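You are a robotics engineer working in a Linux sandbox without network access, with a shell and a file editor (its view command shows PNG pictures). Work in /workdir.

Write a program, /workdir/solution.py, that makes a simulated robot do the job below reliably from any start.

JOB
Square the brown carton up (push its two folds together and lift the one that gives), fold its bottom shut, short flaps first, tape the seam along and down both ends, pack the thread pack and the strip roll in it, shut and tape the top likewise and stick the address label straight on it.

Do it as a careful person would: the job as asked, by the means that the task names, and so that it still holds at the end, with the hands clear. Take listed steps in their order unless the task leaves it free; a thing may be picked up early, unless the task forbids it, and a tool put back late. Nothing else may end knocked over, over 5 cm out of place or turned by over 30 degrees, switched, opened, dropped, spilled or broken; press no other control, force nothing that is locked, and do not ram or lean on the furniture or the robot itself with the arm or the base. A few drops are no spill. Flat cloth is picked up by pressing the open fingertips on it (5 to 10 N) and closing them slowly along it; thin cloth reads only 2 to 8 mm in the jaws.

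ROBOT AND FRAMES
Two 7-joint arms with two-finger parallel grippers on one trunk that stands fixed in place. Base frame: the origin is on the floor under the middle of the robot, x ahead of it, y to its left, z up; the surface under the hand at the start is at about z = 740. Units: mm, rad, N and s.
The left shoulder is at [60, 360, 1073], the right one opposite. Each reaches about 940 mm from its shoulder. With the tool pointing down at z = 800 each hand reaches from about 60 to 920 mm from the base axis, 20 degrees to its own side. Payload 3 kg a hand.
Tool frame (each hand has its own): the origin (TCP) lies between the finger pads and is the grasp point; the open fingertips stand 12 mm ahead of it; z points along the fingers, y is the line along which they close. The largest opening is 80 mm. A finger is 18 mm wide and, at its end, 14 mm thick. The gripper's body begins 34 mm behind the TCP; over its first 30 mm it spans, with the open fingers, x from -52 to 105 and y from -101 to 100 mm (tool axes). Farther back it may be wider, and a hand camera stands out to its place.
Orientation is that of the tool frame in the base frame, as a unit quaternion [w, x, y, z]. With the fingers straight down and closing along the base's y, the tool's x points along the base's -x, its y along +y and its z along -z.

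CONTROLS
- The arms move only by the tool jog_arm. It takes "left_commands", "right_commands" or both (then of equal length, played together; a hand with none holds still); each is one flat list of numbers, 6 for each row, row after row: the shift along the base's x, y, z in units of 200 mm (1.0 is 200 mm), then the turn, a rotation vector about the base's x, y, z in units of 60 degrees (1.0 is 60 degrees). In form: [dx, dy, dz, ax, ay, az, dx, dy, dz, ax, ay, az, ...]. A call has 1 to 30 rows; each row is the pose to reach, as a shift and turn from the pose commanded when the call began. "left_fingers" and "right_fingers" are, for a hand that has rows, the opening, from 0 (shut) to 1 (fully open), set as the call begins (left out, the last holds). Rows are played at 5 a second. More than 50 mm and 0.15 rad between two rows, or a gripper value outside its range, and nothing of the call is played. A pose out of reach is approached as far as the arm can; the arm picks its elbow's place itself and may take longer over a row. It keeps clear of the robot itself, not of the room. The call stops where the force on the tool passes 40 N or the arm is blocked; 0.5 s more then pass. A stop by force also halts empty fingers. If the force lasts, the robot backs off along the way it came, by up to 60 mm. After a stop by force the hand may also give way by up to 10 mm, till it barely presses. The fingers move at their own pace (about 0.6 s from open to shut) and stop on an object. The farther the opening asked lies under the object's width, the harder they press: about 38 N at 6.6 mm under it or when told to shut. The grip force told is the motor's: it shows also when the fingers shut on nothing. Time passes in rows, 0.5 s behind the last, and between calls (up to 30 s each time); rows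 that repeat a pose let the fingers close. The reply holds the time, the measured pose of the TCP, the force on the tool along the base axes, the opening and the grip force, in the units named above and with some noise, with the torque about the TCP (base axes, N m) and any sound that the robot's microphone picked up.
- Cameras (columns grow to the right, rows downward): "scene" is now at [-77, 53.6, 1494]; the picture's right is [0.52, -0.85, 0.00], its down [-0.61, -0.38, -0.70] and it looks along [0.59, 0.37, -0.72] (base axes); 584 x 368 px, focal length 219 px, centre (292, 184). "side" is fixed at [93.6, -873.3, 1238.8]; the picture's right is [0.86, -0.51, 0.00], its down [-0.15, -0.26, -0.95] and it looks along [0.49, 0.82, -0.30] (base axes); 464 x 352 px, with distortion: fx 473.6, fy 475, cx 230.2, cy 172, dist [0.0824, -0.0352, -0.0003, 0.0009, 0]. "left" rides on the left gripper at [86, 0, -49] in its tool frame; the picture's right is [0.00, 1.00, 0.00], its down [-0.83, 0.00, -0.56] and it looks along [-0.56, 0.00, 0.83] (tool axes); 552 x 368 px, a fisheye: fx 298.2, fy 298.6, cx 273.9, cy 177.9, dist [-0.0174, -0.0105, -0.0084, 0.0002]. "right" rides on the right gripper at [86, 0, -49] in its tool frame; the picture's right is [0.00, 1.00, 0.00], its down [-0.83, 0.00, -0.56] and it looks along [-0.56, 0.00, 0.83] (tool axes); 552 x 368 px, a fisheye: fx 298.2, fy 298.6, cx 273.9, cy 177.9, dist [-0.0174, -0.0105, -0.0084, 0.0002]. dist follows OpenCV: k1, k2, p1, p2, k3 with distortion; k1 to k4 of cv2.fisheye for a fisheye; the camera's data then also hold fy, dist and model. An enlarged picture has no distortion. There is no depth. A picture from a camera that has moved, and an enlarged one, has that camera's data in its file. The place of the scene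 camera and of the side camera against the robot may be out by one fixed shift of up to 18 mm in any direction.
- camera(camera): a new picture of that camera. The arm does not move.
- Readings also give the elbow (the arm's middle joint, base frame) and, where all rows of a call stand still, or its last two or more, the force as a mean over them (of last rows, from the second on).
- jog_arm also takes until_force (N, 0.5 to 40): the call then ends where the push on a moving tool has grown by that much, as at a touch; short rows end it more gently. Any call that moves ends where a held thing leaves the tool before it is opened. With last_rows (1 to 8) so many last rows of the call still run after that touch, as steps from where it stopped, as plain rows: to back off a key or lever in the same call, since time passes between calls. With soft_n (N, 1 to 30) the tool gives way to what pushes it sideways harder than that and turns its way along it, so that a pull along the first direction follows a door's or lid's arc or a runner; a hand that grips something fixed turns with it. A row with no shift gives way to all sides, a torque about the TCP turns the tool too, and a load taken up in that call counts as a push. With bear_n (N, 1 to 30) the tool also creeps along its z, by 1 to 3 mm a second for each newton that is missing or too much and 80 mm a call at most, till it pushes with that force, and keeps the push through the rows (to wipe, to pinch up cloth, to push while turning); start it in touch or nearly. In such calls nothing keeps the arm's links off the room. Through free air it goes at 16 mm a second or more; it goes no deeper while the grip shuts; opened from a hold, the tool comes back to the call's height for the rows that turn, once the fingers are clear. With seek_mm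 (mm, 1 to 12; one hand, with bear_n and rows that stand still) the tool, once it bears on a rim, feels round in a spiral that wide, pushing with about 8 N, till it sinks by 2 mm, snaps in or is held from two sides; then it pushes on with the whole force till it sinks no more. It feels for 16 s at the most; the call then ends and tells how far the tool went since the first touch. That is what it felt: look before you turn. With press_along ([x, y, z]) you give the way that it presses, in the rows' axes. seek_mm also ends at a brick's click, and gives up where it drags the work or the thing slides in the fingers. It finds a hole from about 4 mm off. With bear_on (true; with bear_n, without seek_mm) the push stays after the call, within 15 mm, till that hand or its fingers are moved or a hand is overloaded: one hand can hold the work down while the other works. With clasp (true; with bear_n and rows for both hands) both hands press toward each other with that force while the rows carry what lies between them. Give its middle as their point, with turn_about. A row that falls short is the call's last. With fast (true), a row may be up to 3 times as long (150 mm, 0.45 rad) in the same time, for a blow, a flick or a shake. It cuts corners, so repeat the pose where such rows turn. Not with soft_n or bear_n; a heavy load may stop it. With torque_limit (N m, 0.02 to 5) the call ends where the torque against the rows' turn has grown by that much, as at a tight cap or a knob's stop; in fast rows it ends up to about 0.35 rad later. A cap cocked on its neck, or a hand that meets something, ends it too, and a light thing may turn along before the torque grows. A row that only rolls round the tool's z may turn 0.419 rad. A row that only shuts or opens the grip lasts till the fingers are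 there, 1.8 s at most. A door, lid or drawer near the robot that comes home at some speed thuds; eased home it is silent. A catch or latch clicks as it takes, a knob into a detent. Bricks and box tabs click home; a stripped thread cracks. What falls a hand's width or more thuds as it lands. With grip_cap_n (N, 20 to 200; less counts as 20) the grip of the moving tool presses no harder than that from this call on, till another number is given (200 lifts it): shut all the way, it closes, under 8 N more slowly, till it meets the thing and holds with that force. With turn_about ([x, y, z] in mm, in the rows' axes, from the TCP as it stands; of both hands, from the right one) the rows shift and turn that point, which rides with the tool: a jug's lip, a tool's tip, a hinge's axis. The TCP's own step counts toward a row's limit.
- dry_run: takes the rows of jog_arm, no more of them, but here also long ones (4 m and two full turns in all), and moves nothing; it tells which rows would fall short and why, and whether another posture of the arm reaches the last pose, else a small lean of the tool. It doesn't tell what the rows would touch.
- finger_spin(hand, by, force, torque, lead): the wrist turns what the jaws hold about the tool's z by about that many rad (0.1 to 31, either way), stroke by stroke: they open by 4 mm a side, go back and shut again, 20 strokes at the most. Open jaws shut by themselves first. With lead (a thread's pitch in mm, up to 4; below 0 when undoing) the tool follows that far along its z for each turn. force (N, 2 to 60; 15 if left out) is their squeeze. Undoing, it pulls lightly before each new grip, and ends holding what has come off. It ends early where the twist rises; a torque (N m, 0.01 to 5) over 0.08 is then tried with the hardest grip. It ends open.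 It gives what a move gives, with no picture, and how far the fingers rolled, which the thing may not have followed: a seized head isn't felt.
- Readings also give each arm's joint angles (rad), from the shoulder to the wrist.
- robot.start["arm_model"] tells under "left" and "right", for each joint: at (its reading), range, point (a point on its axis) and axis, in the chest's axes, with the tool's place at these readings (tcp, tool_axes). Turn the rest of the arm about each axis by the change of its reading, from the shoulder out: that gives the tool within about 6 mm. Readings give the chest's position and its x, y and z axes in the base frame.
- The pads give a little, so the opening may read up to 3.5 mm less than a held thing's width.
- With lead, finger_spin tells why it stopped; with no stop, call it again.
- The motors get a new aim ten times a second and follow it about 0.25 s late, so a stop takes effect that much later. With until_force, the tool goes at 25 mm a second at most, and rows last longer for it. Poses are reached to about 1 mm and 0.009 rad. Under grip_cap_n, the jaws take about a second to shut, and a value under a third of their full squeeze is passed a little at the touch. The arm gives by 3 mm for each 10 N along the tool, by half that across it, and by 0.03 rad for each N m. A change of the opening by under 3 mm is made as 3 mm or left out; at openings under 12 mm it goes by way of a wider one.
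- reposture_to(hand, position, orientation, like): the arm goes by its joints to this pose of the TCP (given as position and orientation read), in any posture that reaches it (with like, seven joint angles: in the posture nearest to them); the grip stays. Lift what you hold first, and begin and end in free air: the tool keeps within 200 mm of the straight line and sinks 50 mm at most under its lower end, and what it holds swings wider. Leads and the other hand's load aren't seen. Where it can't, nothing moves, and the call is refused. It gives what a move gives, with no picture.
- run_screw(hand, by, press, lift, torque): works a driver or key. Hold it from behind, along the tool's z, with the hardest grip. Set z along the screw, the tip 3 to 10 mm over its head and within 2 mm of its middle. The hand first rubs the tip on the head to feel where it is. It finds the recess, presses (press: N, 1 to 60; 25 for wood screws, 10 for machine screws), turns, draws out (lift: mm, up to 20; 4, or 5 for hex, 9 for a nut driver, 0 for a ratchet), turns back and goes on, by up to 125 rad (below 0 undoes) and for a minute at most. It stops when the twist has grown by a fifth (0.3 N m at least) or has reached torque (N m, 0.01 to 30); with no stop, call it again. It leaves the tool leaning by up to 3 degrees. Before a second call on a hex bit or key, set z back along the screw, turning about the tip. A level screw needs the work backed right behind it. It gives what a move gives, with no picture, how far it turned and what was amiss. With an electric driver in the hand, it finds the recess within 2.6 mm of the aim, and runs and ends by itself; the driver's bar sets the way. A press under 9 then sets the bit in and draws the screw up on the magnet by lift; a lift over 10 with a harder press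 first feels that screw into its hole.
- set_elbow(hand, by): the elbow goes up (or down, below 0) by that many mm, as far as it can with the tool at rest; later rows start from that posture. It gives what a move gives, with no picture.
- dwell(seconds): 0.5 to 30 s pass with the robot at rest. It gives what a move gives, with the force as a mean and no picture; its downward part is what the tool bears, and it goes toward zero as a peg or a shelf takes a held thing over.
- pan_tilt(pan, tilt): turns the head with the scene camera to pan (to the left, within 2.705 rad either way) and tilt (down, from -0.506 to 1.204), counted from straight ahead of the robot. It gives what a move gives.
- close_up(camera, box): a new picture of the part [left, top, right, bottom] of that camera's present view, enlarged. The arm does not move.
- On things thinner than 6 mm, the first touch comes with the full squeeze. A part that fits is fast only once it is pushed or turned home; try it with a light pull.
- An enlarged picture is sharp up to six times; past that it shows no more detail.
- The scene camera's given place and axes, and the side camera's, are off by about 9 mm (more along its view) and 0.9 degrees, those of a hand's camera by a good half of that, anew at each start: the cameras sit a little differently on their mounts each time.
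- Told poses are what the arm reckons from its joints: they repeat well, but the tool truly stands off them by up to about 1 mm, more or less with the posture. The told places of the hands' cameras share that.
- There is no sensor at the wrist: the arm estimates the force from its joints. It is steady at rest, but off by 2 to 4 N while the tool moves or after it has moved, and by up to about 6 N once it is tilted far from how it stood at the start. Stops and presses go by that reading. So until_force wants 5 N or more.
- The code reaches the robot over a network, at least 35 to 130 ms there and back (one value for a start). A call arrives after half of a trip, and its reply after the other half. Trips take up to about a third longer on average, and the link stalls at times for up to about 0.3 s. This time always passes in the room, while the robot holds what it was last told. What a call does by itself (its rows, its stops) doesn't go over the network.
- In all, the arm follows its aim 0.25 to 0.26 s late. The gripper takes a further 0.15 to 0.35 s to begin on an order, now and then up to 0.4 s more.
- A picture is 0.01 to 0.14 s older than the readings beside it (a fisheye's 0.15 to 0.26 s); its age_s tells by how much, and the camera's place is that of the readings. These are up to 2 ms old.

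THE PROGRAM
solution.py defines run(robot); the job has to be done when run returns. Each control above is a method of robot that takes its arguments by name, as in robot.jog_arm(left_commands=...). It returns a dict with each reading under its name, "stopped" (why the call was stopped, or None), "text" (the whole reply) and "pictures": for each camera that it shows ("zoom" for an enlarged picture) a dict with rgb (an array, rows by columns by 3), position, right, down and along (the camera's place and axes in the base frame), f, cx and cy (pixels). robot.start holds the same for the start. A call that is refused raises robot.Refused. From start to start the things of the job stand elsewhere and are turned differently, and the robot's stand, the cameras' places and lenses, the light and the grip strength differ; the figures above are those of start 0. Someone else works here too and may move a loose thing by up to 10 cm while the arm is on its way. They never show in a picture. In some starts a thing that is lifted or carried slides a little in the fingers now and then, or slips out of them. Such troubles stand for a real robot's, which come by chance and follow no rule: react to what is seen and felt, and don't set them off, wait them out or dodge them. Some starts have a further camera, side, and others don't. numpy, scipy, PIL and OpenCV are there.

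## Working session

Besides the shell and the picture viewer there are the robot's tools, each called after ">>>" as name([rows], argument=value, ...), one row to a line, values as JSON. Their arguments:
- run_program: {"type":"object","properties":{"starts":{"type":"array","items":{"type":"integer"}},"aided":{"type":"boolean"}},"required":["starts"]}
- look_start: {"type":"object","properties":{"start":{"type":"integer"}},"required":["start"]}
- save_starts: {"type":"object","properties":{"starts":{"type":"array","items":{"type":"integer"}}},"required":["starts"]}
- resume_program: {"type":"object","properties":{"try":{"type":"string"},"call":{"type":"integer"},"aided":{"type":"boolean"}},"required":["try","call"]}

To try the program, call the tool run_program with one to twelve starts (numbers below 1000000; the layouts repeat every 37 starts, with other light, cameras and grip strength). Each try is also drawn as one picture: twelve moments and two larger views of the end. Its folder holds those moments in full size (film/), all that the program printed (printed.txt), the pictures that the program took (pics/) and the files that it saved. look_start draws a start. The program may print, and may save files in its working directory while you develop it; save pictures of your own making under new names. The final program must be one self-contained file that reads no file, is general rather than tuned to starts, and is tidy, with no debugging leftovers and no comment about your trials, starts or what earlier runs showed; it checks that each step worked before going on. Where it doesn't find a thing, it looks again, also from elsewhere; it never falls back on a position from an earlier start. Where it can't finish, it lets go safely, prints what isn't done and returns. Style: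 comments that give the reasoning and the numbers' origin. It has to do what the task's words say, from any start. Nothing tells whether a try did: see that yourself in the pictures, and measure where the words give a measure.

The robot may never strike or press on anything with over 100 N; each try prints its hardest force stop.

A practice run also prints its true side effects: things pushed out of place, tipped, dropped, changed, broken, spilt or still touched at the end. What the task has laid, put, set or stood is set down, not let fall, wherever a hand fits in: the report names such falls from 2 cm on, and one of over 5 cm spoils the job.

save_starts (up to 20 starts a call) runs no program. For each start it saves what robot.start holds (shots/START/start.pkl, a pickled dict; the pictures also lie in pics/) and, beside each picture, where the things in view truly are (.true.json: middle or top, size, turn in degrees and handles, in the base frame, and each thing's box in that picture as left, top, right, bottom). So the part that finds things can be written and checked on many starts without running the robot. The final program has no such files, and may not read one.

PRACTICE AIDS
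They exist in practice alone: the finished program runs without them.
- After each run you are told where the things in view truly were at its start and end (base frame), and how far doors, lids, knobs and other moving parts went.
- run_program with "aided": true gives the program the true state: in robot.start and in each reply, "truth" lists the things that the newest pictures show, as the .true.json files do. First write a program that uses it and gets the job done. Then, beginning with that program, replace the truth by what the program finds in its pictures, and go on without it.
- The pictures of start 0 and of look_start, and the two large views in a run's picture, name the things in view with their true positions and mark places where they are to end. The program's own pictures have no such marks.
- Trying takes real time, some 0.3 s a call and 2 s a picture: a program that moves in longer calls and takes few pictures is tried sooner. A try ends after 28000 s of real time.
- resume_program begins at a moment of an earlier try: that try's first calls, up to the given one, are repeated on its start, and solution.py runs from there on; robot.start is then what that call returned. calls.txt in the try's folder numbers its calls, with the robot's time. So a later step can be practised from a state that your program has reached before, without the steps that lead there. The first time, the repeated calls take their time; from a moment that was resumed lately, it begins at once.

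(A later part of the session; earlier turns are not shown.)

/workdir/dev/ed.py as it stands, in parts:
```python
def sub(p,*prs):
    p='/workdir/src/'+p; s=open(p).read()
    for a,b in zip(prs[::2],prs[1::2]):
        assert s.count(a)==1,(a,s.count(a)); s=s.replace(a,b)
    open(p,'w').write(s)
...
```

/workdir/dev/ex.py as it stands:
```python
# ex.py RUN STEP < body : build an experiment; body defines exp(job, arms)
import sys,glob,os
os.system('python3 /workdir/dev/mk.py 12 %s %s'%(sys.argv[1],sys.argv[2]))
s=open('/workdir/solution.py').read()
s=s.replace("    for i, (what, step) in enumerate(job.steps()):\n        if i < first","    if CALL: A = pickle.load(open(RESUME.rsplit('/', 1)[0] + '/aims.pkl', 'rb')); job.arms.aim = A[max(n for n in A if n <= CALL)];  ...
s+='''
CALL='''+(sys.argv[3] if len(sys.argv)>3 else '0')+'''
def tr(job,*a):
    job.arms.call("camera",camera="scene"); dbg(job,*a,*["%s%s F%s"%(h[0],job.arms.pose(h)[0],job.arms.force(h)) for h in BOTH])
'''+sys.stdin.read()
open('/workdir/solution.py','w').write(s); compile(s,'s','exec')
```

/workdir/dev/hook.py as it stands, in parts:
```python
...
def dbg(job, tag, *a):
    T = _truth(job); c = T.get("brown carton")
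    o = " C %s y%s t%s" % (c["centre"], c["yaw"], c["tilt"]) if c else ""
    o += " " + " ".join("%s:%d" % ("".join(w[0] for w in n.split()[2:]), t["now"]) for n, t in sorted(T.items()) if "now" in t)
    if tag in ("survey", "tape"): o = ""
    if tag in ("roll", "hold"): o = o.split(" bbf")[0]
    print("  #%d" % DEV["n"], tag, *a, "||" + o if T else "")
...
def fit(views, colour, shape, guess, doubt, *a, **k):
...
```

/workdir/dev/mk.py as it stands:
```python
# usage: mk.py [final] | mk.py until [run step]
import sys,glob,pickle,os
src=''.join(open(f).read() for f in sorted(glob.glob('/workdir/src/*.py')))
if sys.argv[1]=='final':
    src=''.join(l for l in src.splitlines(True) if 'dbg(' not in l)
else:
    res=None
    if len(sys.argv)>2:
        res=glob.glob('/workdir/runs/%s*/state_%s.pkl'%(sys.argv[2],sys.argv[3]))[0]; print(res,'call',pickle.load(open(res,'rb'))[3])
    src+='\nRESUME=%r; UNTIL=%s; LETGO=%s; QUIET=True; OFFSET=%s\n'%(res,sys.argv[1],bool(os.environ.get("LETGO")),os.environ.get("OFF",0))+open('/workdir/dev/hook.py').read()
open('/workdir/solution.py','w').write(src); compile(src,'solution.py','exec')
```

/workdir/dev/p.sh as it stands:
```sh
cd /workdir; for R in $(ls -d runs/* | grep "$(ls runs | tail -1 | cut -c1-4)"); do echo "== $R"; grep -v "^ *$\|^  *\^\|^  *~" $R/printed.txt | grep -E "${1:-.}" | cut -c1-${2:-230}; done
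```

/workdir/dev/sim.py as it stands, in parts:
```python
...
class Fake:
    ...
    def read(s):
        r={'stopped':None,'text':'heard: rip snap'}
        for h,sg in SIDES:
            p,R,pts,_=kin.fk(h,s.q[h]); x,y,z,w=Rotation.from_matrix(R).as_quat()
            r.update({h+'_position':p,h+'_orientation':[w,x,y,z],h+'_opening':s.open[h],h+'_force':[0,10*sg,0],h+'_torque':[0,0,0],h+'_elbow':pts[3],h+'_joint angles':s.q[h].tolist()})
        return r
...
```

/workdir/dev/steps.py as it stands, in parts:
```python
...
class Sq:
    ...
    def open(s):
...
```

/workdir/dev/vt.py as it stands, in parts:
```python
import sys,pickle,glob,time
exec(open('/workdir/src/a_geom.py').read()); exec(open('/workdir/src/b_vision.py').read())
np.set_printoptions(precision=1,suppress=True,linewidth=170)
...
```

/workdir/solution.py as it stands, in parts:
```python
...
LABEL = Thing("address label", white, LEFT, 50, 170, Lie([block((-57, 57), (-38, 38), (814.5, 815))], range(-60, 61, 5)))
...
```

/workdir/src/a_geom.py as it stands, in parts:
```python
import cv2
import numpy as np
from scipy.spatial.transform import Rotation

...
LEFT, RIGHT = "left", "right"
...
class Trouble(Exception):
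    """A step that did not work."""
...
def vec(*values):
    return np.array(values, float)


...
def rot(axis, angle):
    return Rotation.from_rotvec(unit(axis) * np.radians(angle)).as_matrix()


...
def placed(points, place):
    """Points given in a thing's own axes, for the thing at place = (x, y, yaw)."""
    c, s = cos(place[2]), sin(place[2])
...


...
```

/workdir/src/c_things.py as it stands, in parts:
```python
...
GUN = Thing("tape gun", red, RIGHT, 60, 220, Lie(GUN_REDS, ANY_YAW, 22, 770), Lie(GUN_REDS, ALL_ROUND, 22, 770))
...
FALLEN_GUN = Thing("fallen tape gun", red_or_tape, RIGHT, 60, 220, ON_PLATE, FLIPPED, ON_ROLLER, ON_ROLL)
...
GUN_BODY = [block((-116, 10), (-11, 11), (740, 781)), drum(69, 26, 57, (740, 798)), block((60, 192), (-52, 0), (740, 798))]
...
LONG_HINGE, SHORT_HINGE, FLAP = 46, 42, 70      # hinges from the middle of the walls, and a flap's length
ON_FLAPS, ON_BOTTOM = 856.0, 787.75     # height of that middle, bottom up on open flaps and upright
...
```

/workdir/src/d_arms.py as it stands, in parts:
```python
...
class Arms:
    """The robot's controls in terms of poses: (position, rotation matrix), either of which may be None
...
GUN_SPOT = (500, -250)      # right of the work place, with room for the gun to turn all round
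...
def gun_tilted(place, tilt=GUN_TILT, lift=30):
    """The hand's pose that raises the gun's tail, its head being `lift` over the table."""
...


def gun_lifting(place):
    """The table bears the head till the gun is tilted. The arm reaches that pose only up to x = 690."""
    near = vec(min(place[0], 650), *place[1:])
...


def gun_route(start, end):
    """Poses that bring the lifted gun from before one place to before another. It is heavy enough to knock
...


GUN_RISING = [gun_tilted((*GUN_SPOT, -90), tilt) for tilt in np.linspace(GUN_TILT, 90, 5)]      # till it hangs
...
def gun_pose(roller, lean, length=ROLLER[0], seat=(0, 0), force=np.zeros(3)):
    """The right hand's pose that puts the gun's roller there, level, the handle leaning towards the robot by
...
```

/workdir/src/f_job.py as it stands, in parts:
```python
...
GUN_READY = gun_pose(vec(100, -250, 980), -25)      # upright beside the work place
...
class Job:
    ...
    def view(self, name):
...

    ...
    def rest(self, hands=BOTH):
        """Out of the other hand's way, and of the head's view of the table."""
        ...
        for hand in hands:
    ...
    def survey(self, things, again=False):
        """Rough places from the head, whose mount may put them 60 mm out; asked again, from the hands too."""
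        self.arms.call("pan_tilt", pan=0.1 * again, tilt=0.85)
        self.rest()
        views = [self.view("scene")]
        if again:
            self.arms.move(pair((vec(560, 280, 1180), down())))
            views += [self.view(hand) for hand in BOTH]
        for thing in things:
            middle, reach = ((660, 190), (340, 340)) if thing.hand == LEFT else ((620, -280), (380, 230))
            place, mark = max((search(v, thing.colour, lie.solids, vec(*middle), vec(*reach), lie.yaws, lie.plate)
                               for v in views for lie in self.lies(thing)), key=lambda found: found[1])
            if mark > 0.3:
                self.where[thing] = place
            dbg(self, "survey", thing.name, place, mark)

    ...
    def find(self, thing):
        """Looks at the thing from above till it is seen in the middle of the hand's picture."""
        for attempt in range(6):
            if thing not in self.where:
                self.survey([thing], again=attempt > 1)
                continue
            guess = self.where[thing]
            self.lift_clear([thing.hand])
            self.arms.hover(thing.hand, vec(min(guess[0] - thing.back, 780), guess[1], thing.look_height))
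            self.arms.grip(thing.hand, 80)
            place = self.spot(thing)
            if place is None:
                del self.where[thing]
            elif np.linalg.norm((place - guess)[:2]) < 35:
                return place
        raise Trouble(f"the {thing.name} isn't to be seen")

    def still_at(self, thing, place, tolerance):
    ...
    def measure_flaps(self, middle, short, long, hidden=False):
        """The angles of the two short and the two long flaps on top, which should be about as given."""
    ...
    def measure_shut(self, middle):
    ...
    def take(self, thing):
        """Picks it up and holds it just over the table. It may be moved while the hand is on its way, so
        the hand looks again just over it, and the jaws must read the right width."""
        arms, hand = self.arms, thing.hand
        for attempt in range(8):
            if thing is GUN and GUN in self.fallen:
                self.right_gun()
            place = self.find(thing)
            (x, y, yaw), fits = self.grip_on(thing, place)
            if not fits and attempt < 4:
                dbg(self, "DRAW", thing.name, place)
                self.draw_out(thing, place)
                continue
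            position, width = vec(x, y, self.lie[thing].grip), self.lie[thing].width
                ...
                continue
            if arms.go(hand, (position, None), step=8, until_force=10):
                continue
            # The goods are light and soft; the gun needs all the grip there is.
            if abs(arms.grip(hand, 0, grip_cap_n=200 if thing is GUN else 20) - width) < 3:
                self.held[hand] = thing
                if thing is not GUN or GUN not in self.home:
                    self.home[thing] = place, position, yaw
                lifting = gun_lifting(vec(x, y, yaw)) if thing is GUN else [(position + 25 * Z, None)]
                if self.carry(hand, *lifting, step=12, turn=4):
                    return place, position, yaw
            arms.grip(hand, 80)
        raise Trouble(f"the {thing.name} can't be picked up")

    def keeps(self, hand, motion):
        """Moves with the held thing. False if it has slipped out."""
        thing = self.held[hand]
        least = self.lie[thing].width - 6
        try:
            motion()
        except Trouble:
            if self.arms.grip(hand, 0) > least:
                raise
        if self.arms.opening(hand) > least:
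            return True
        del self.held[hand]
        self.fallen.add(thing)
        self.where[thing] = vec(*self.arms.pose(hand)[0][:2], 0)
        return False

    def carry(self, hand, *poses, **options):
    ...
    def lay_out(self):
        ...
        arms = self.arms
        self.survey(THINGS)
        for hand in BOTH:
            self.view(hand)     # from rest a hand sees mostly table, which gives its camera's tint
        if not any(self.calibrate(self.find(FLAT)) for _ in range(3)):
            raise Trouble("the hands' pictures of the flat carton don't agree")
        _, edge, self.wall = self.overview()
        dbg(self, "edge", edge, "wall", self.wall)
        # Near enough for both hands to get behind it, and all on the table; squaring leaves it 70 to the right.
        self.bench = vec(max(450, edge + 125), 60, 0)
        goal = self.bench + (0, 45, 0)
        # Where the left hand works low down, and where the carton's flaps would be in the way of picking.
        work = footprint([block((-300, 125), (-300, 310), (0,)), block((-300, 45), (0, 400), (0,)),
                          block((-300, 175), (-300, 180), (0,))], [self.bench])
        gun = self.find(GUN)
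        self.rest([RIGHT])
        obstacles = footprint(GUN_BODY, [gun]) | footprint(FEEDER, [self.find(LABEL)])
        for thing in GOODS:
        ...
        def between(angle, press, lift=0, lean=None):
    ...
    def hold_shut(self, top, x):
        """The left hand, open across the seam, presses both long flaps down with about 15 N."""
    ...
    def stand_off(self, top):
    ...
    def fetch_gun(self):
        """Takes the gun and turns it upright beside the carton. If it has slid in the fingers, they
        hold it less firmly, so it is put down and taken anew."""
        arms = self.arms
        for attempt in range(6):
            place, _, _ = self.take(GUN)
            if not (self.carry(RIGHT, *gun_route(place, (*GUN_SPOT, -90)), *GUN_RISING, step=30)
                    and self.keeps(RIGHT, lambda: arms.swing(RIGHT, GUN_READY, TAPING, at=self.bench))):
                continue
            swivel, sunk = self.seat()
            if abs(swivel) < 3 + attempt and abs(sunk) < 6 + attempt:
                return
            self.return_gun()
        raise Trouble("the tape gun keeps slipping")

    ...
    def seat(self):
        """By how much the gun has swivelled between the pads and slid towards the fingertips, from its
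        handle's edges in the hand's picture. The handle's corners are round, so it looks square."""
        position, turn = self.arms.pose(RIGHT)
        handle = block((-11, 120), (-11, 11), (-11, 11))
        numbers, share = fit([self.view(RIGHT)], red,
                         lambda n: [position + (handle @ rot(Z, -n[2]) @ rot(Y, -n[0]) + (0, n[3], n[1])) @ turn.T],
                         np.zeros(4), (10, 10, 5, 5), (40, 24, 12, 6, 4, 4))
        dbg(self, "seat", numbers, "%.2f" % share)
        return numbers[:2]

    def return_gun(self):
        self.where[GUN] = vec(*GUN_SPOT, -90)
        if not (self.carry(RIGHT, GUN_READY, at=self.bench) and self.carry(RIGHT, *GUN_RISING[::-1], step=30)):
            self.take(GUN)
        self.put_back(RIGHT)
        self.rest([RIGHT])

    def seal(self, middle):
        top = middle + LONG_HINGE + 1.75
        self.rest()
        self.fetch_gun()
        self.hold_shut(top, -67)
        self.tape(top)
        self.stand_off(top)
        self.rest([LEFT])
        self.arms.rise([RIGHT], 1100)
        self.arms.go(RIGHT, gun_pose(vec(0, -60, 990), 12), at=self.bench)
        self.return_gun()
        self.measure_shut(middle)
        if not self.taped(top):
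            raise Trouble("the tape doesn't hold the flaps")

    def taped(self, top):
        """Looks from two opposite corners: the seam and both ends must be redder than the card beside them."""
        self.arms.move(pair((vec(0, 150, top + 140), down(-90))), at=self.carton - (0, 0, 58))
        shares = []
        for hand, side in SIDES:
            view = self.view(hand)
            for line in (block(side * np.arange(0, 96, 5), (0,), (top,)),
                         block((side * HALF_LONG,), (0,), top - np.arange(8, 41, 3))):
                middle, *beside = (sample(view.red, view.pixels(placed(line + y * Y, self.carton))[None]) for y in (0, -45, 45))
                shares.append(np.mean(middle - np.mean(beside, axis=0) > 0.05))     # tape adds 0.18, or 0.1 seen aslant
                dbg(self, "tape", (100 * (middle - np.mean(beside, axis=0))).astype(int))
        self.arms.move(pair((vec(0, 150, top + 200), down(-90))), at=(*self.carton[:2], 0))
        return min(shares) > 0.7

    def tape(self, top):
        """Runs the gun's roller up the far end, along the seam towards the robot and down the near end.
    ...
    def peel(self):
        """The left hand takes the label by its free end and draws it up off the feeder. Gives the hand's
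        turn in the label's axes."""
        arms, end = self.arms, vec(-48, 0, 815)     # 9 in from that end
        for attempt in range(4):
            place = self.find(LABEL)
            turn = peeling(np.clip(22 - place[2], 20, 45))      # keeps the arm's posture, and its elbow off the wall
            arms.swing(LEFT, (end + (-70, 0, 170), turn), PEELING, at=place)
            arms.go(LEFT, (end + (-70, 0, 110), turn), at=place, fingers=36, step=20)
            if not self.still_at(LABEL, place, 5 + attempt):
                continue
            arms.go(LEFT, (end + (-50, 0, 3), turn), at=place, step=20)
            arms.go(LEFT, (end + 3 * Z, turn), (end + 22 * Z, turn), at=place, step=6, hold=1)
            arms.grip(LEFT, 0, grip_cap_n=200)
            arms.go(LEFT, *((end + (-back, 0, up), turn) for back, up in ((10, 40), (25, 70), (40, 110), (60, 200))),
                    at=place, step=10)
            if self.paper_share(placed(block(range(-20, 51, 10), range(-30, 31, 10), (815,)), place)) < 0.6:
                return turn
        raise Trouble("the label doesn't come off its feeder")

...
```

```bash
cd /workdir && python3 - <<'E'
exec(open('dev/ed.py').read())
sub('f_job.py','''                lifting = gun_lifting(vec(x, y, yaw)) if thing is GUN else [(position + 25 * Z, None)]
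                if self.carry(hand, *lifting, step=12, turn=4):
''','''                if self.lift_gun(vec(x, y, yaw)) if thing is GUN else self.carry(hand, (position + 25 * Z, None), step=12):
''','''    def keeps(self, hand, motion):
''','''    def lift_gun(self, place):
        """A gun that has fallen beside the carton goes high over that to its spot."""
        if placed(np.vstack(GUN_BODY), place)[:, 1].max() < -100:
            return self.carry(RIGHT, *gun_lifting(place), step=12, turn=4)
        spot = self.where[GUN] = vec(*GUN_SPOT, place[2])
        return self.carry(RIGHT, gun_tilted(place, 0, 230), gun_tilted(spot, 0, 230), gun_tilted(spot), step=25)

    def keeps(self, hand, motion):
''','''            place, _, _ = self.take(GUN)
            if not (self.carry(RIGHT, *gun_route(place, (*GUN_SPOT, -90)), *GUN_RISING, step=30)
''','''            self.take(GUN)
            if not (self.carry(RIGHT, *gun_route(self.where[GUN], (*GUN_SPOT, -90)), *GUN_RISING, step=30)
''','''    def return_gun(self):
        self.where[GUN] = vec(*GUN_SPOT, -90)
        if not (self.carry(RIGHT, GUN_READY, at=self.bench) and''','''    def return_gun(self, *by_way_of):
        self.where[GUN] = vec(*GUN_SPOT, -90)
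        if not (self.carry(RIGHT, *by_way_of, GUN_READY, at=self.bench) and''',
'''            middle, reach = ((660, 190), (340, 340)) if thing.hand == LEFT else ((620, -280), (380, 230))
''','''            middle, reach = ((660, 190), (340, 340)) if thing.hand == LEFT else ((620, -280), (380, 230))
            if again and thing is FALLEN_GUN:       # it may lie anywhere about the carton
                middle, reach = (600, -80), (400, 430)
''','''        for attempt in range(6):
            if thing not in self.where:''','''        for attempt in range(8):
            if thing not in self.where:''',
'''        numbers, share = fit([self.view(RIGHT)], red,
                         lambda n: [position + (handle @ rot(Z, -n[2]) @ rot(Y, -n[0]) + (0, n[3], n[1])) @ turn.T],
                         np.zeros(4), (10, 10, 5, 5), (40, 24, 12, 6, 4, 4))
        dbg(self, "seat", numbers, "%.2f" % share)
''','''
        def shape(n):
            return [position + (handle @ rot(Z, -n[2]) @ rot(Y, -n[0]) + (0, n[3], n[1])) @ turn.T]

        numbers, _ = fit([self.view(RIGHT)], red, shape, np.zeros(4), (10, 10, 5, 5), (40, 24, 12, 6, 4, 4))
        dbg(self, "seat", numbers, "%.2f" % _)
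''')
between('f_job.py','''    def seal(self, middle):''','''    def taped(self, top):''','''    def seal(self, middle):
        top = middle + LONG_HINGE + 1.75
        for _ in range(3):
            self.rest()
            self.fetch_gun()
            self.hold_shut(top, -67)
            kept = self.keeps(RIGHT, lambda: self.tape(top))
            self.stand_off(top)
            self.rest([LEFT])
            if not kept:
                self.rest([RIGHT])
                self.measure_flaps(middle, 90, 60, hidden=True)     # the gun may have hit the carton
                continue
            x, y, _ = self.arms.aim[RIGHT][0] - self.bench
            self.return_gun((vec(x, y, 1100), None), gun_pose(vec(0, -60, 990), 12))
            self.measure_shut(middle)
            if self.taped(top):
                return
        raise Trouble("the tape doesn't hold the flaps")

''')
E
cat dev/ed.py; grep -n "def seal" -A24 src/f_job.py | tail -8
python3 dev/ex.py 090_start20 11 <<'E'
def exp(job, arms):
    old = Arms.go; st = {"seat": 0, "done": False}
    os_ = Job.seat
    def seat(self):
        st["seat"] += 1; return os_(self)
    Job.seat = seat
    def go(self, hand, *poses, **k):
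        r = old(self, hand, *poses, **k)
        if st["seat"] == 2 and not st["done"] and hand == RIGHT:
            st["done"] = True
            old(self, hand, (None, None), fingers=45, hold=4); old(self, hand, (None, None), fingers=0, hold=4)
            raise Trouble("left the tool")
        return r
    Arms.go = go
    try: job.seal(ON_BOTTOM)
    except Trouble as e: print("FAILED", e)
    print(" " * 3000, "END")
E
```

```text
def sub(p,*prs):
    p='/workdir/src/'+p; s=open(p).read()
    for a,b in zip(prs[::2],prs[1::2]):
        assert s.count(a)==1,(a,s.count(a)); s=s.replace(a,b)
    open(p,'w').write(s)
def between(p,a,b,new):
    p='/workdir/src/'+p; s=open(p).read(); assert s.count(a)==1,(a,s.count(a)); i=s.index(a); j=s.index(b,i+1) if b else len(s)
    open(p,'w').write(s[:i]+new+s[j:])
790-                return
791-        raise Trouble("the tape doesn't hold the flaps")
792-
793-    def taped(self, top):
794-        """Looks from two opposite corners: the seam and both ends must be redder than the card beside them."""
795-        self.arms.move(pair((vec(0, 150, top + 140), down(-90))), at=self.carton - (0, 0, 58))
796-        shares = []
797-        for hand, side in SIDES:
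/workdir/runs/090_start20/state_11.pkl call 527
```

>>> resume_program(try="090_start20", call=527, aided=true)

```text
start 20: the program ran to its end; ended at 1286 s after 153 calls; force stops 0; side effects: none; picture: runs/101_start20/film.png
truly, at the start (base frame, mm): thread pack middle [565.0, 357.0, 765.0], turned 48.0 degrees; brown carton inside top [450.0, 108.0, 813.0], turned -171.0 degrees; strip roll middle [445.0, 277.0, 765.0], turned 7.0 degrees; address label middle [735.0, 292.0, 815.0], turned -100.0 degrees; brown carton left top flap middle [498.0, -3.0, 748.0], turned to 0.0 degrees (shut 90.0, open 0.0); brown carton front top flap middle [469.0, -12.0, 742.0], turned to 0.0 degrees (shut 90.0, open 0.0); brown carton left wall middle [486.0, 73.0, 748.0], turned to 2.0 degrees (shut 90.0, open 0.0); brown carton back top flap middle [331.0, -34.0, 751.0], turned to 0.0 degrees (shut 90.0, open 0.0); brown carton right top flap middle [301.0, -35.0, 744.0], turned to -0.0 degrees (shut 90.0, open 0.0); brown carton back wall middle [318.0, 46.0, 751.0], turned to 178.0 degrees (shut 90.0, open 0.0); brown carton left bottom flap middle [473.0, 150.0, 748.0], turned to 0.0 degrees (shut 90.0, open 0.0); brown carton front bottom flap middle [443.0, 149.0, 742.0], turned to 0.0 degrees (shut 90.0, open 0.0); red tape gun middle [573.0, -272.0, 769.0], turned 26.0 degrees; brown carton right wall middle [288.0, 41.0, 744.0], turned to 2.0 degrees (shut 90.0, open 0.0); brown carton back bottom flap middle [305.0, 126.0, 751.0], turned to 0.0 degrees (shut 90.0, open 0.0); label feeder middle [760.0, 288.0, 777.0], turned -100.0 degrees
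truly, at the end (base frame, mm): brown carton middle [442.0, 133.0, 787.0], turned 1.0 degrees; thread pack middle [483.0, 74.0, 772.0], turned 1.0 degrees; brown carton inside top [443.0, 61.0, 748.0], turned 1.0 degrees; strip roll middle [398.0, 51.0, 772.0], turned -142.0 degrees; address label middle [735.0, 292.0, 815.0], turned -100.0 degrees; brown carton back top flap middle [444.0, 25.0, 833.0], turned to 90.3 degrees (shut 90.0, open 0.0); brown carton front top flap middle [443.0, 97.0, 833.0], turned to 90.3 degrees (shut 90.0, open 0.0); brown carton back wall middle [444.0, -11.0, 787.0], turned to 90.1 degrees (shut 90.0, open 0.0); brown carton left top flap middle [377.0, 60.0, 829.0], turned to 90.0 degrees (shut 90.0, open 0.0); brown carton right top flap middle [510.0, 62.0, 829.0], turned to 90.0 degrees (shut 90.0, open 0.0); brown carton left wall middle [342.0, 60.0, 787.0], turned to 89.9 degrees (shut 90.0, open 0.0); brown carton right wall middle [545.0, 63.0, 787.0], turned to 89.9 degrees (shut 90.0, open 0.0); brown carton back bottom flap middle [444.0, 25.0, 742.0], turned to 90.0 degrees (shut 90.0, open 0.0); brown carton left bottom flap middle [377.0, 60.0, 745.0], turned to 89.7 degrees (shut 90.0, open 0.0); red tape gun middle [565.0, -272.0, 769.0], turned 26.0 degrees; label feeder middle [760.0, 288.0, 777.0], turned -100.0 degrees
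truly, parts that move: brown carton left top flap turns from 90 (shut) to 0 (open) degrees: 0 at the start, 0 to 107.7 on the way, 90 at the end; brown carton front top flap turns from 90 (shut) to 0 (open) degrees: 0 at the start, -98 to 90.3 on the way, 90.3 at the end; brown carton left wall turns from 90 (shut) to 0 (open) degrees: 2 at the start, 2 to 134.5 on the way, 89.9 at the end; brown carton back top flap turns from 90 (shut) to 0 (open) degrees: 0 at the start, -97.4 to 90.3 on the way, 90.3 at the end; brown carton right top flap turns from 90 (shut) to 0 (open) degrees: -0 at the start, -0.1 to 114.4 on the way, 90 at the end; brown carton back wall turns from 90 (shut) to 0 (open) degrees: 178 at the start, 45.5 to 178 on the way, 90.1 at the end; brown carton left bottom flap turns from 90 (shut) to 0 (open) degrees: 0 at the start, 0 to 171.6 on the way, 89.7 at the end; brown carton front bottom flap turns from 90 (shut) to 0 (open) degrees: 0 at the start, 0 to 90.5 on the way, 90 at the end
                                                                                                                                                                                                                                                                                                                                                                                                                                                                                                                                                                                                                                                                                                                                                                                                                                                                                                                                                                                                                                                                                                                                                                                                                                                                                                                                                                                                                            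                                                                                                                                                                                                                                                                                                                                                                                                                                                                                                                                                                                                                                                                                                                                                                                                                                                                                                                                                                                                                                                                                                                                                                    END
```

```bash
cd /workdir && sh dev/p.sh "seat|FAILED|roll \(|tape \[|SLIP|spot|survey|measure|stopped|REF" 150
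```

```text
== runs/101_start20
  #533 spot tape gun [ 545.7 -298.1   25.9] lie0 tilt0 share 0.72 err [-1.7  1.3 -0.1]
  #537 spot tape gun [ 545.7 -299.    25.8] lie0 tilt0 share 0.96 err [-1.7  0.5 -0.2]
  #544 seat [-0.6  0.3  1.   1.2] 1.00 || btf:48 bw:90 fbf:90 ftf:48 lbf:89 ltf:86 lw:89 rtf:86 rw:89
  #549 seat [-0.8  0.4  0.6  1.4] 1.00 || bbf:90 btf:90 bw:90 fbf:90 ftf:90 lbf:89 ltf:90 lw:89 rtf:90 rw:89
  #553 SLIP right [ 658.6   65.5 1052.4] [-0.  1.  0.] after 29.3 s
  #566 measure [441.   62.3   1.   90.   90.   49.1  47.9] share 0.80 || C [441.0, 133.0, 787.0] y1.0 t90 bbf:90 btf:49 bw:90 fbf:90 ftf:49 lbf:89 ltf
  #572 spot fallen tape gun [679.6 113.5 155. ] lie0 tilt0 share 0.80 err [-2.1  3.   1. ]
  #576 spot fallen tape gun [682.6 113.5 155. ] lie0 tilt0 share 0.80 err [0.9 3.  1. ]
  #580 spot tape gun [677.2 113.  154.3] lie1 tilt0 share 0.86 err [-4.5  2.4  0.3]
  #584 spot tape gun [681.1 108.2 154.1] lie1 tilt0 share 0.93 err [-0.6 -2.4  0.1]
  #589 spot fallen tape gun [681.1 114.2 155. ] lie0 tilt0 share 0.93 err [-0.6  3.6  1. ]
  #593 spot tape gun [677.2 113.  154.4] lie1 tilt0 share 0.86 err [-4.4  2.4  0.4]
  #597 spot tape gun [680.9 108.4 154. ] lie1 tilt0 share 0.92 err [-0.8 -2.2  0. ]
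  #603 spot fallen tape gun [680.9 114.4 155. ] lie0 tilt0 share 0.92 err [-0.8  2.8  1. ]
  #607 spot tape gun [677.7 113.3 154.4] lie1 tilt0 share 0.86 err [-3.9  1.7  0.4]
  #611 spot tape gun [681.6 108.4 154.1] lie1 tilt0 share 0.95 err [-0.  -3.2  0.1]
  #620 seat [-0.1  1.4  1.   1.4] 1.00 || C [441.0, 133.0, 787.0] y1.0 t90 btf:49 bw:90 fbf:90 ftf:49 lbf:89 ltf:86 lw:89 rtf:86 rw:89
  #625 seat [-0.3  1.2  0.6  1.5] 1.00 || C [441.0, 133.0, 787.0] y1.0 t90 bbf:90 btf:90 bw:90 fbf:90 ftf:90 lbf:89 ltf:90 lw:89 rtf:90 rw:89
  #626 roll (133.0, 60, -15) [ 0.8 -1.2  0.4] shift 4.0 L 172.0 [-1.1  0.4 -3.6] 0.01 22.1 0 || C [441.0, 133.0, 787.0] y1.0 t90
  #627 roll (119.0, -42, -20) [ 0.1 -0.7 -0.2] shift 4.0 L 172.0 [-0.8  0.4 -2.7] -0.13 22.1 0 || C [441.0, 133.0, 787.0] y1.0 t90
  #628 roll (112.0, -42, -22) [-4.1 -0.8  2.8] shift 4.0 L 172.0 [ 2.  -0.5 -3.1] -0.44 22.1 0 || C [441.0, 133.0, 787.0] y1.0 t90
  #629 roll (112.0, -42, -22) [-0.4 -1.2  1.2] shift -0.1 L 172.0 [ 5.7 -1.4 -2.1] -0.96 22.1 1 || C [441.0, 133.0, 787.0] y1.0 t90
  #630 roll (112.0, np.float64(-1.7999999999999998), -22) [-5.8 -1.2  4.9] shift -0.5 L 172.0 [ 3.7 -1.6 -1.3] -0.22 22.7 1 || C [441.0, 133.0, 787.0]
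  #631 roll (112.0, -3, -22) [-2.  -0.5  0.9] shift -0.5 L 172.0 [-0.3 -0.3 -3. ] -0.1 22.4 1 || C [441.0, 133.0, 787.0] y1.0 t90
  #632 roll (92, 18, -15) [-1.  -0.1  0.3] shift -0.5 L 172.0 [-0.8  0.3 -3.1] 0.01 22.1 1 || C [441.0, 133.0, 787.0] y1.0 t90
  #633 roll (75, 12, -15) [ 2.3 -0.2 -2.1] shift -0.5 L 172.0 [ 0.6 -0.2  2.8] 0.45 22.1 2 || C [441.0, 133.0, 787.0] y1.0 t90
  #637 roll (55, 12, 5) [ 1.1 -1.7 -3.4] shift -0.5 L 172.0 [-1.9 -0.6 -2.8] 0.1 22.1 1 || C [441.0, 133.0, 787.0] y1.0 t90
  #638 roll (10, 12, 12) [ 0.7  0.4 -2.2] shift 0.3 L 170.0 [ 0.3 -0.1  4.4] 0.13 22.1 2 || C [441.0, 133.0, 787.0] y1.0 t90
  #639 roll (-40, 12, 12) [ 1.9  0.8 -1. ] shift 0.8 L 168.7 [ 1.4 -1.5  6.4] -0.19 22.1 4 || C [441.0, 133.0, 787.0] y1.0 t90
  #640 roll (-70, 12, 25) [-0.6 -0.2 -1.5] shift 1.0 L 168.1 [1.2 0.3 2.9] -0.27 22.1 5 || C [441.0, 133.0, 787.0] y1.0 t90
  #641 roll (-90, 12, 42) [-3.  -0.7 -3.2] shift 1.0 L 168.1 [-1.3  0.3  1.3] -0.01 21.8 7 || C [441.0, 133.0, 787.0] y1.0 t90
  #645 roll (-101, 12, 45) [-5.2 -0.2 -4.6] shift 1.0 L 168.1 [-2.3 -0.2  1.5] 0.12 21.8 7 || C [442.0, 133.0, 787.0] y1.0 t90
  #647 roll (-122, -13, 62) [-0.1 -1.   0.1] shift 1.0 L 168.1 [-1.1 -0.8 -3. ] 0.17 22.1 7 || C [442.0, 133.0, 787.0] y1.0 t90
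  #648 roll (-112.0, -13, 62) [-0.8  0.   0.3] shift -1.0 L 168.1 [-7.2 -0.3 -2.6] 0.68 22.4 8 || C [443.0, 133.0, 787.0] y1.0 t90
  #649 roll (-112.0, -42, 50) [ 1.  -0.1 -0.5] shift -1.8 L 168.1 [-6.4 -0.6 -3.1] 0.7 23.0 9 || C [443.0, 133.0, 787.0] y1.0 t90
  #650 roll (-112.0, -42, 46) [ 1.3  0.2 -0.4] shift -1.8 L 168.1 [-4.1  0.4 -3.3] 0.53 23.0 0 || C [443.0, 133.0, 787.0] y1.0 t90
  #651 roll (-112.0, -42, 42) [ 0.1 -0.4 -0.8] shift -1.8 L 168.1 [-4.2 -1.3 -3.3] 0.59 23.0 0 || C [443.0, 133.0, 787.0] y1.0 t90
  #652 roll (-137.0, -42, 42) [ 0.9 -0.5  0.7] shift -1.8 L 168.1 [-0.5 -0.2 -2.9] 0.17 23.0 0 || C [443.0, 133.0, 787.0] y1.0 t90
  #674 measure [441.3  62.1   1. ] share 0.89 || C [442.0, 133.0, 787.0] y1.0 t90 bbf:90 btf:90 bw:90 fbf:90 ftf:90 lbf:89 ltf:90 lw:89 rtf:90 rw:89
  #677 tape [[18 17 18 18 19 19 19 19 19 20 18 19 20 20 19 19 19 18 20 19]] ||
  #677 tape [[17 15 15 14 17 16 15 15 14 16 17]] ||
  #679 tape [[17 17 18 19 17 18 19 18 17 18 18 17 18 18 16 19 19 19 18 23]] ||
  #679 tape [[17 17 16 16 18 17 16 14 15 16 16]] ||
```

```bash
cd /workdir && sed -n 1,108p src/b_vision.py; sed -n 152,204p src/b_vision.py
```

```text
# ---------------------------------------------------------------- seeing

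class Camera:
    """What is learnt about one camera: the table's tint in it, and the error of its mount."""

    def __init__(self):
        self.tint = None
        self.mount = np.zeros(6)    # shift (mm) and turn (degrees) in the camera's own axes


class View:
    """A picture, with its colours counted from the grey of the table, which takes out the cast."""

    def __init__(self, picture, camera, opening=None):
        self.data, self.camera = picture, camera
        self.position = vec(*picture["position"])
        self.axes = np.column_stack([picture[k] for k in ("right", "down", "along")])
        rgb = cv2.GaussianBlur(picture["rgb"].astype(np.float32), (0, 0), 0.8) + 4    # 4 calms black
        red, green, blue = np.log(rgb).transpose(2, 0, 1)
        rows, columns = np.indices(red.shape)
        self.usable = np.ones(red.shape, np.float32)
        if opening is not None:     # a hand's picture has black corners, and its fingers from row 245 on
            aside = np.abs(columns - picture["cx"])
            self.usable[(rows > 245) & ((aside > 1.1 * opening) | (rows > 320))] = 0
            self.usable[np.hypot(aside, rows - picture["cy"]) > 290] = 0
        colours = np.dstack([red - green, blue - green, np.log(rgb.mean(2))])
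        top = self.from_above(np.dstack([colours, self.usable]), grid((340, 900), (-450, 450), 8), TABLE)
        table = top[top[..., 3] > 0.99][:, :3]
        if camera.tint is None:
            camera.tint = np.median(table[:, :2], axis=0)
        grey = table[np.abs(table[:, :2] - camera.tint).max(1) < 0.12, 2]
        level = np.median(grey if len(grey) > 50 else colours[..., 2])
        self.red, self.blue, self.light = (colours - (*camera.tint, level)).astype(np.float32).transpose(2, 0, 1)

    def seen_from(self, points):
        """Points in the camera's axes."""
        mount = self.camera.mount
        return ((points - self.position) @ self.axes - mount[:3]) @ Rotation.from_rotvec(
            np.radians(mount[3:])).as_matrix()

    def pixels(self, points):
        x, y, z = np.moveaxis(self.seen_from(points), -1, 0)
        d = self.data
        if d.get("model") == "fisheye":
            r = np.hypot(x, y) + 1e-9
            t = np.minimum(np.arctan2(r, z), 1.3)
            scale = t * np.polyval([*d["dist"][::-1], 1], t * t) / r
        else:
            scale = 1 / np.maximum(z, 1)
        return np.stack([d["cx"] + d["f"] * x * scale, d["cy"] + d.get("fy", d["f"]) * y * scale], -1)

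    def from_above(self, image, cells, height):
        """The image as it lies on a level plane; zero where the camera doesn't see."""
        return sample(image, self.pixels(np.dstack([cells, np.full(cells.shape[:2], height)])))

    def likeness(self, colour):
        """From -1 (not that colour) to 1; 0 where the picture can't tell."""
        return np.clip(np.min(colour(self), axis=0), -1, 1) * self.usable


def grid(xs, ys, pitch):
    return np.dstack(np.meshgrid(np.arange(*xs, pitch), np.arange(*ys, pitch), indexing="ij")).astype(float)


def sample(image, pixels):
    pixels = np.clip(pixels, -9, 9999).astype(np.float32)
    return cv2.remap(image.astype(np.float32), pixels[..., 0], pixels[..., 1], cv2.INTER_LINEAR)


# Each limit lies about half way between the thing's (red, blue) and what surrounds it: table (0, 0),
# card (0.2, -0.3), the gun's red (0.95, -0.1), its tape (0.37, -0.65), pack (0.7, 0.55), roll (0.7, -1.5).
def brown(v):
    return (v.red - 0.10) / 0.05, (v.red - v.blue - 0.27) / 0.1, (0.55 - v.red) / 0.05


def card(v):
    """Brown, or the pale brown (0.09, -0.1) of an upright face that catches the light."""
    return ((v.red - 0.05) / 0.04, (v.red - v.blue - np.interp(v.light, (-0.6, -0.25), (0.27, 0.14))) / 0.1,
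            (0.55 - v.red) / 0.05)


def red(v):
    return (v.red + 0.35 * v.blue - 0.50) / 0.1, (0.25 - v.blue) / 0.1, (v.blue + 0.7) / 0.1


def red_or_tape(v):
    return (v.red - v.blue - 0.72) / 0.1, (v.blue + 1.0) / 0.1


def purple(v):
    return (v.red - 0.30) / 0.1, (v.blue - 0.22) / 0.1


def orange(v):
    return (v.red - 0.42) / 0.1, (-0.65 - v.blue) / 0.1


def white(v):
    """The label against its feeder (0.35 and -0.9 in light), with the print wiped out."""
    return (cv2.morphologyEx(v.light, cv2.MORPH_CLOSE, np.ones((5, 5))) + 0.2) / 0.15,


def paper(v):
    """The label against the carton too."""
    return *white(v), (0.09 - v.red) / 0.04



    def outward(along):
        return along[:, ::-1] * (1, -1) / (np.linalg.norm(along, axis=1, keepdims=True) + 1e-12)

    points = weights @ local
    beyond = points[:, :2] / np.maximum(points[:, 2:], 1) + outward(flat[end] - flat[start]) * 3 / view.data["f"]
    free = points[:, 2] > 20
    for hull in hulls:
        normals = outward(flat[np.roll(hull, -1)] - flat[hull])
        free &= (beyond @ normals.T - (flat[hull] * normals).sum(1)).max(1) > 0
    points = weights @ corners
    normals = outward(view.pixels(points + 0.01 * (corners[end] - corners[start])) - view.pixels(points))
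    free &= sample(view.usable, view.pixels(points)[None])[0] > 0.99
    return weights[free], normals[free]


def fit(views, colour, shape, guess, doubt, spans=(16, 12, 8, 5, 4, 4)):
    """Bends the numbers in `guess` till the silhouette of shape(numbers) lies on the colour's edges in all
    views; `doubt` is how far each may be off. Gives them and the share of the outline that matches."""
    maps = [view.likeness(colour) for view in views]
    numbers, doubt, share = np.array(guess, float), np.array(doubt, float), 0.0
    for span in spans:
        solids, edges, total = shape(numbers), [], 0
        offsets = np.arange(-span, span + 0.1, 0.25)
        for view, likeness in zip(views, maps):
            weights, normals = outline(view, solids)
            if len(weights):
                pixels = view.pixels(weights @ np.vstack(solids))
                # Summed up from inside to outside, the likeness peaks on the edge.
                sums = sample(likeness, pixels[:, None] + normals[:, None] * offsets[:, None]).cumsum(1)
                found = (sums.max(1) - sums[:, 0] > 3) & (sums.max(1) - sums[:, -1] > 3)
                target = (pixels * normals).sum(1) + offsets[sums.argmax(1)] + 0.125
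                edges.append((view, weights[found], normals[found], target[found]))
                total += len(weights)

        def misses(values):
            corners = np.vstack(shape(values))
            return np.concatenate([(v.pixels(w @ corners) * n).sum(1) - t for v, w, n, t in edges] or [[]])

        for _ in range(3):
            miss = misses(numbers)
            slopes = np.column_stack([(misses(numbers + 0.01 * e) - miss) / 0.01 for e in np.eye(len(numbers))])
            # Neighbouring points err alike, so each counts a tenth; far-off ones count less still.
            trust = 0.1 / (1 + (miss / (span / 4)) ** 2)
            numbers = numbers - np.linalg.solve(slopes.T * trust @ slopes + np.diag(doubt ** -2),
                                                slopes.T * trust @ miss + (numbers - guess) / doubt ** 2)
        share = (np.abs(misses(numbers)) < 2).sum() / max(total, 30)
    return numbers, share


def rigid(solids):
    return lambda place: [placed(s, place) for s in solids]
```

```bash
cd /workdir && python3 - <<'E'
exec(open('dev/ed.py').read())
sub('a_geom.py','''import cv2
import numpy as np
''','''"""Makes up a carton, packs it, tapes it and labels it, with two arms.

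Things are found by fitting their known outlines to their colours in the hands' pictures; the hand
cameras' mounts are first measured on the flat carton. The carton is drawn to a work place that both
hands get all round, and every later move is laid out in the carton's own axes. It is measured anew
after each step, which is also the check that the step worked. Card springs back, so each crease is
bent past its goal, or held till the tape is on. Sizes are those of the things themselves; pushes are
set as depths, from the arm's give of 3 mm for 10 N along the tool and half that across it.
"""
import cv2
import numpy as np
''')
sub('f_job.py','''self.still_at(LABEL, place, 5 + attempt)''','''self.still_at(LABEL, place, 7 + attempt)''',
'''        for attempt in range(4):
            place = self.find(LABEL)''','''        for attempt in range(5):
            place = self.find(LABEL)''',
'''        # Near enough for both hands to get behind it, and all on the table; squaring leaves it 70 to the right.
''','''        # Near enough for both hands to get behind the carton, and all of it on the table. Flat, it is laid
        # 45 further left, which leaves the right hand room beside its wider flat shape.
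''')
E
python3 dev/mk.py final && wc solution.py && grep -n "dbg\|OFFSET" solution.py; python3 -m pyflakes solution.py 2>/dev/null; awk 'length>125' solution.py | wc -l; OMP_NUM_THREADS=1 python3 dev/sim.py 12 2>&1 | tail -8 | cut -c1-200; python3 dev/mk.py final
```

```text
 1625 10850 86009 solution.py
13
    for R in mp.Pool().map(one,[(n,last) for n in S]):
             ~~~~~~~~~~~~~^^^^^^^^^^^^^^^^^^^^^^^^^^^
    return self._map_async(func, iterable, mapstar, chunksize).get()
           ~~~~~~~~~~~~~~~~~~~~~~~~~~~~~~~~~~~~~~~~~~~~~~~~~~~~~~~^^
    raise self._value
KeyError: 'right_grip_force'
```

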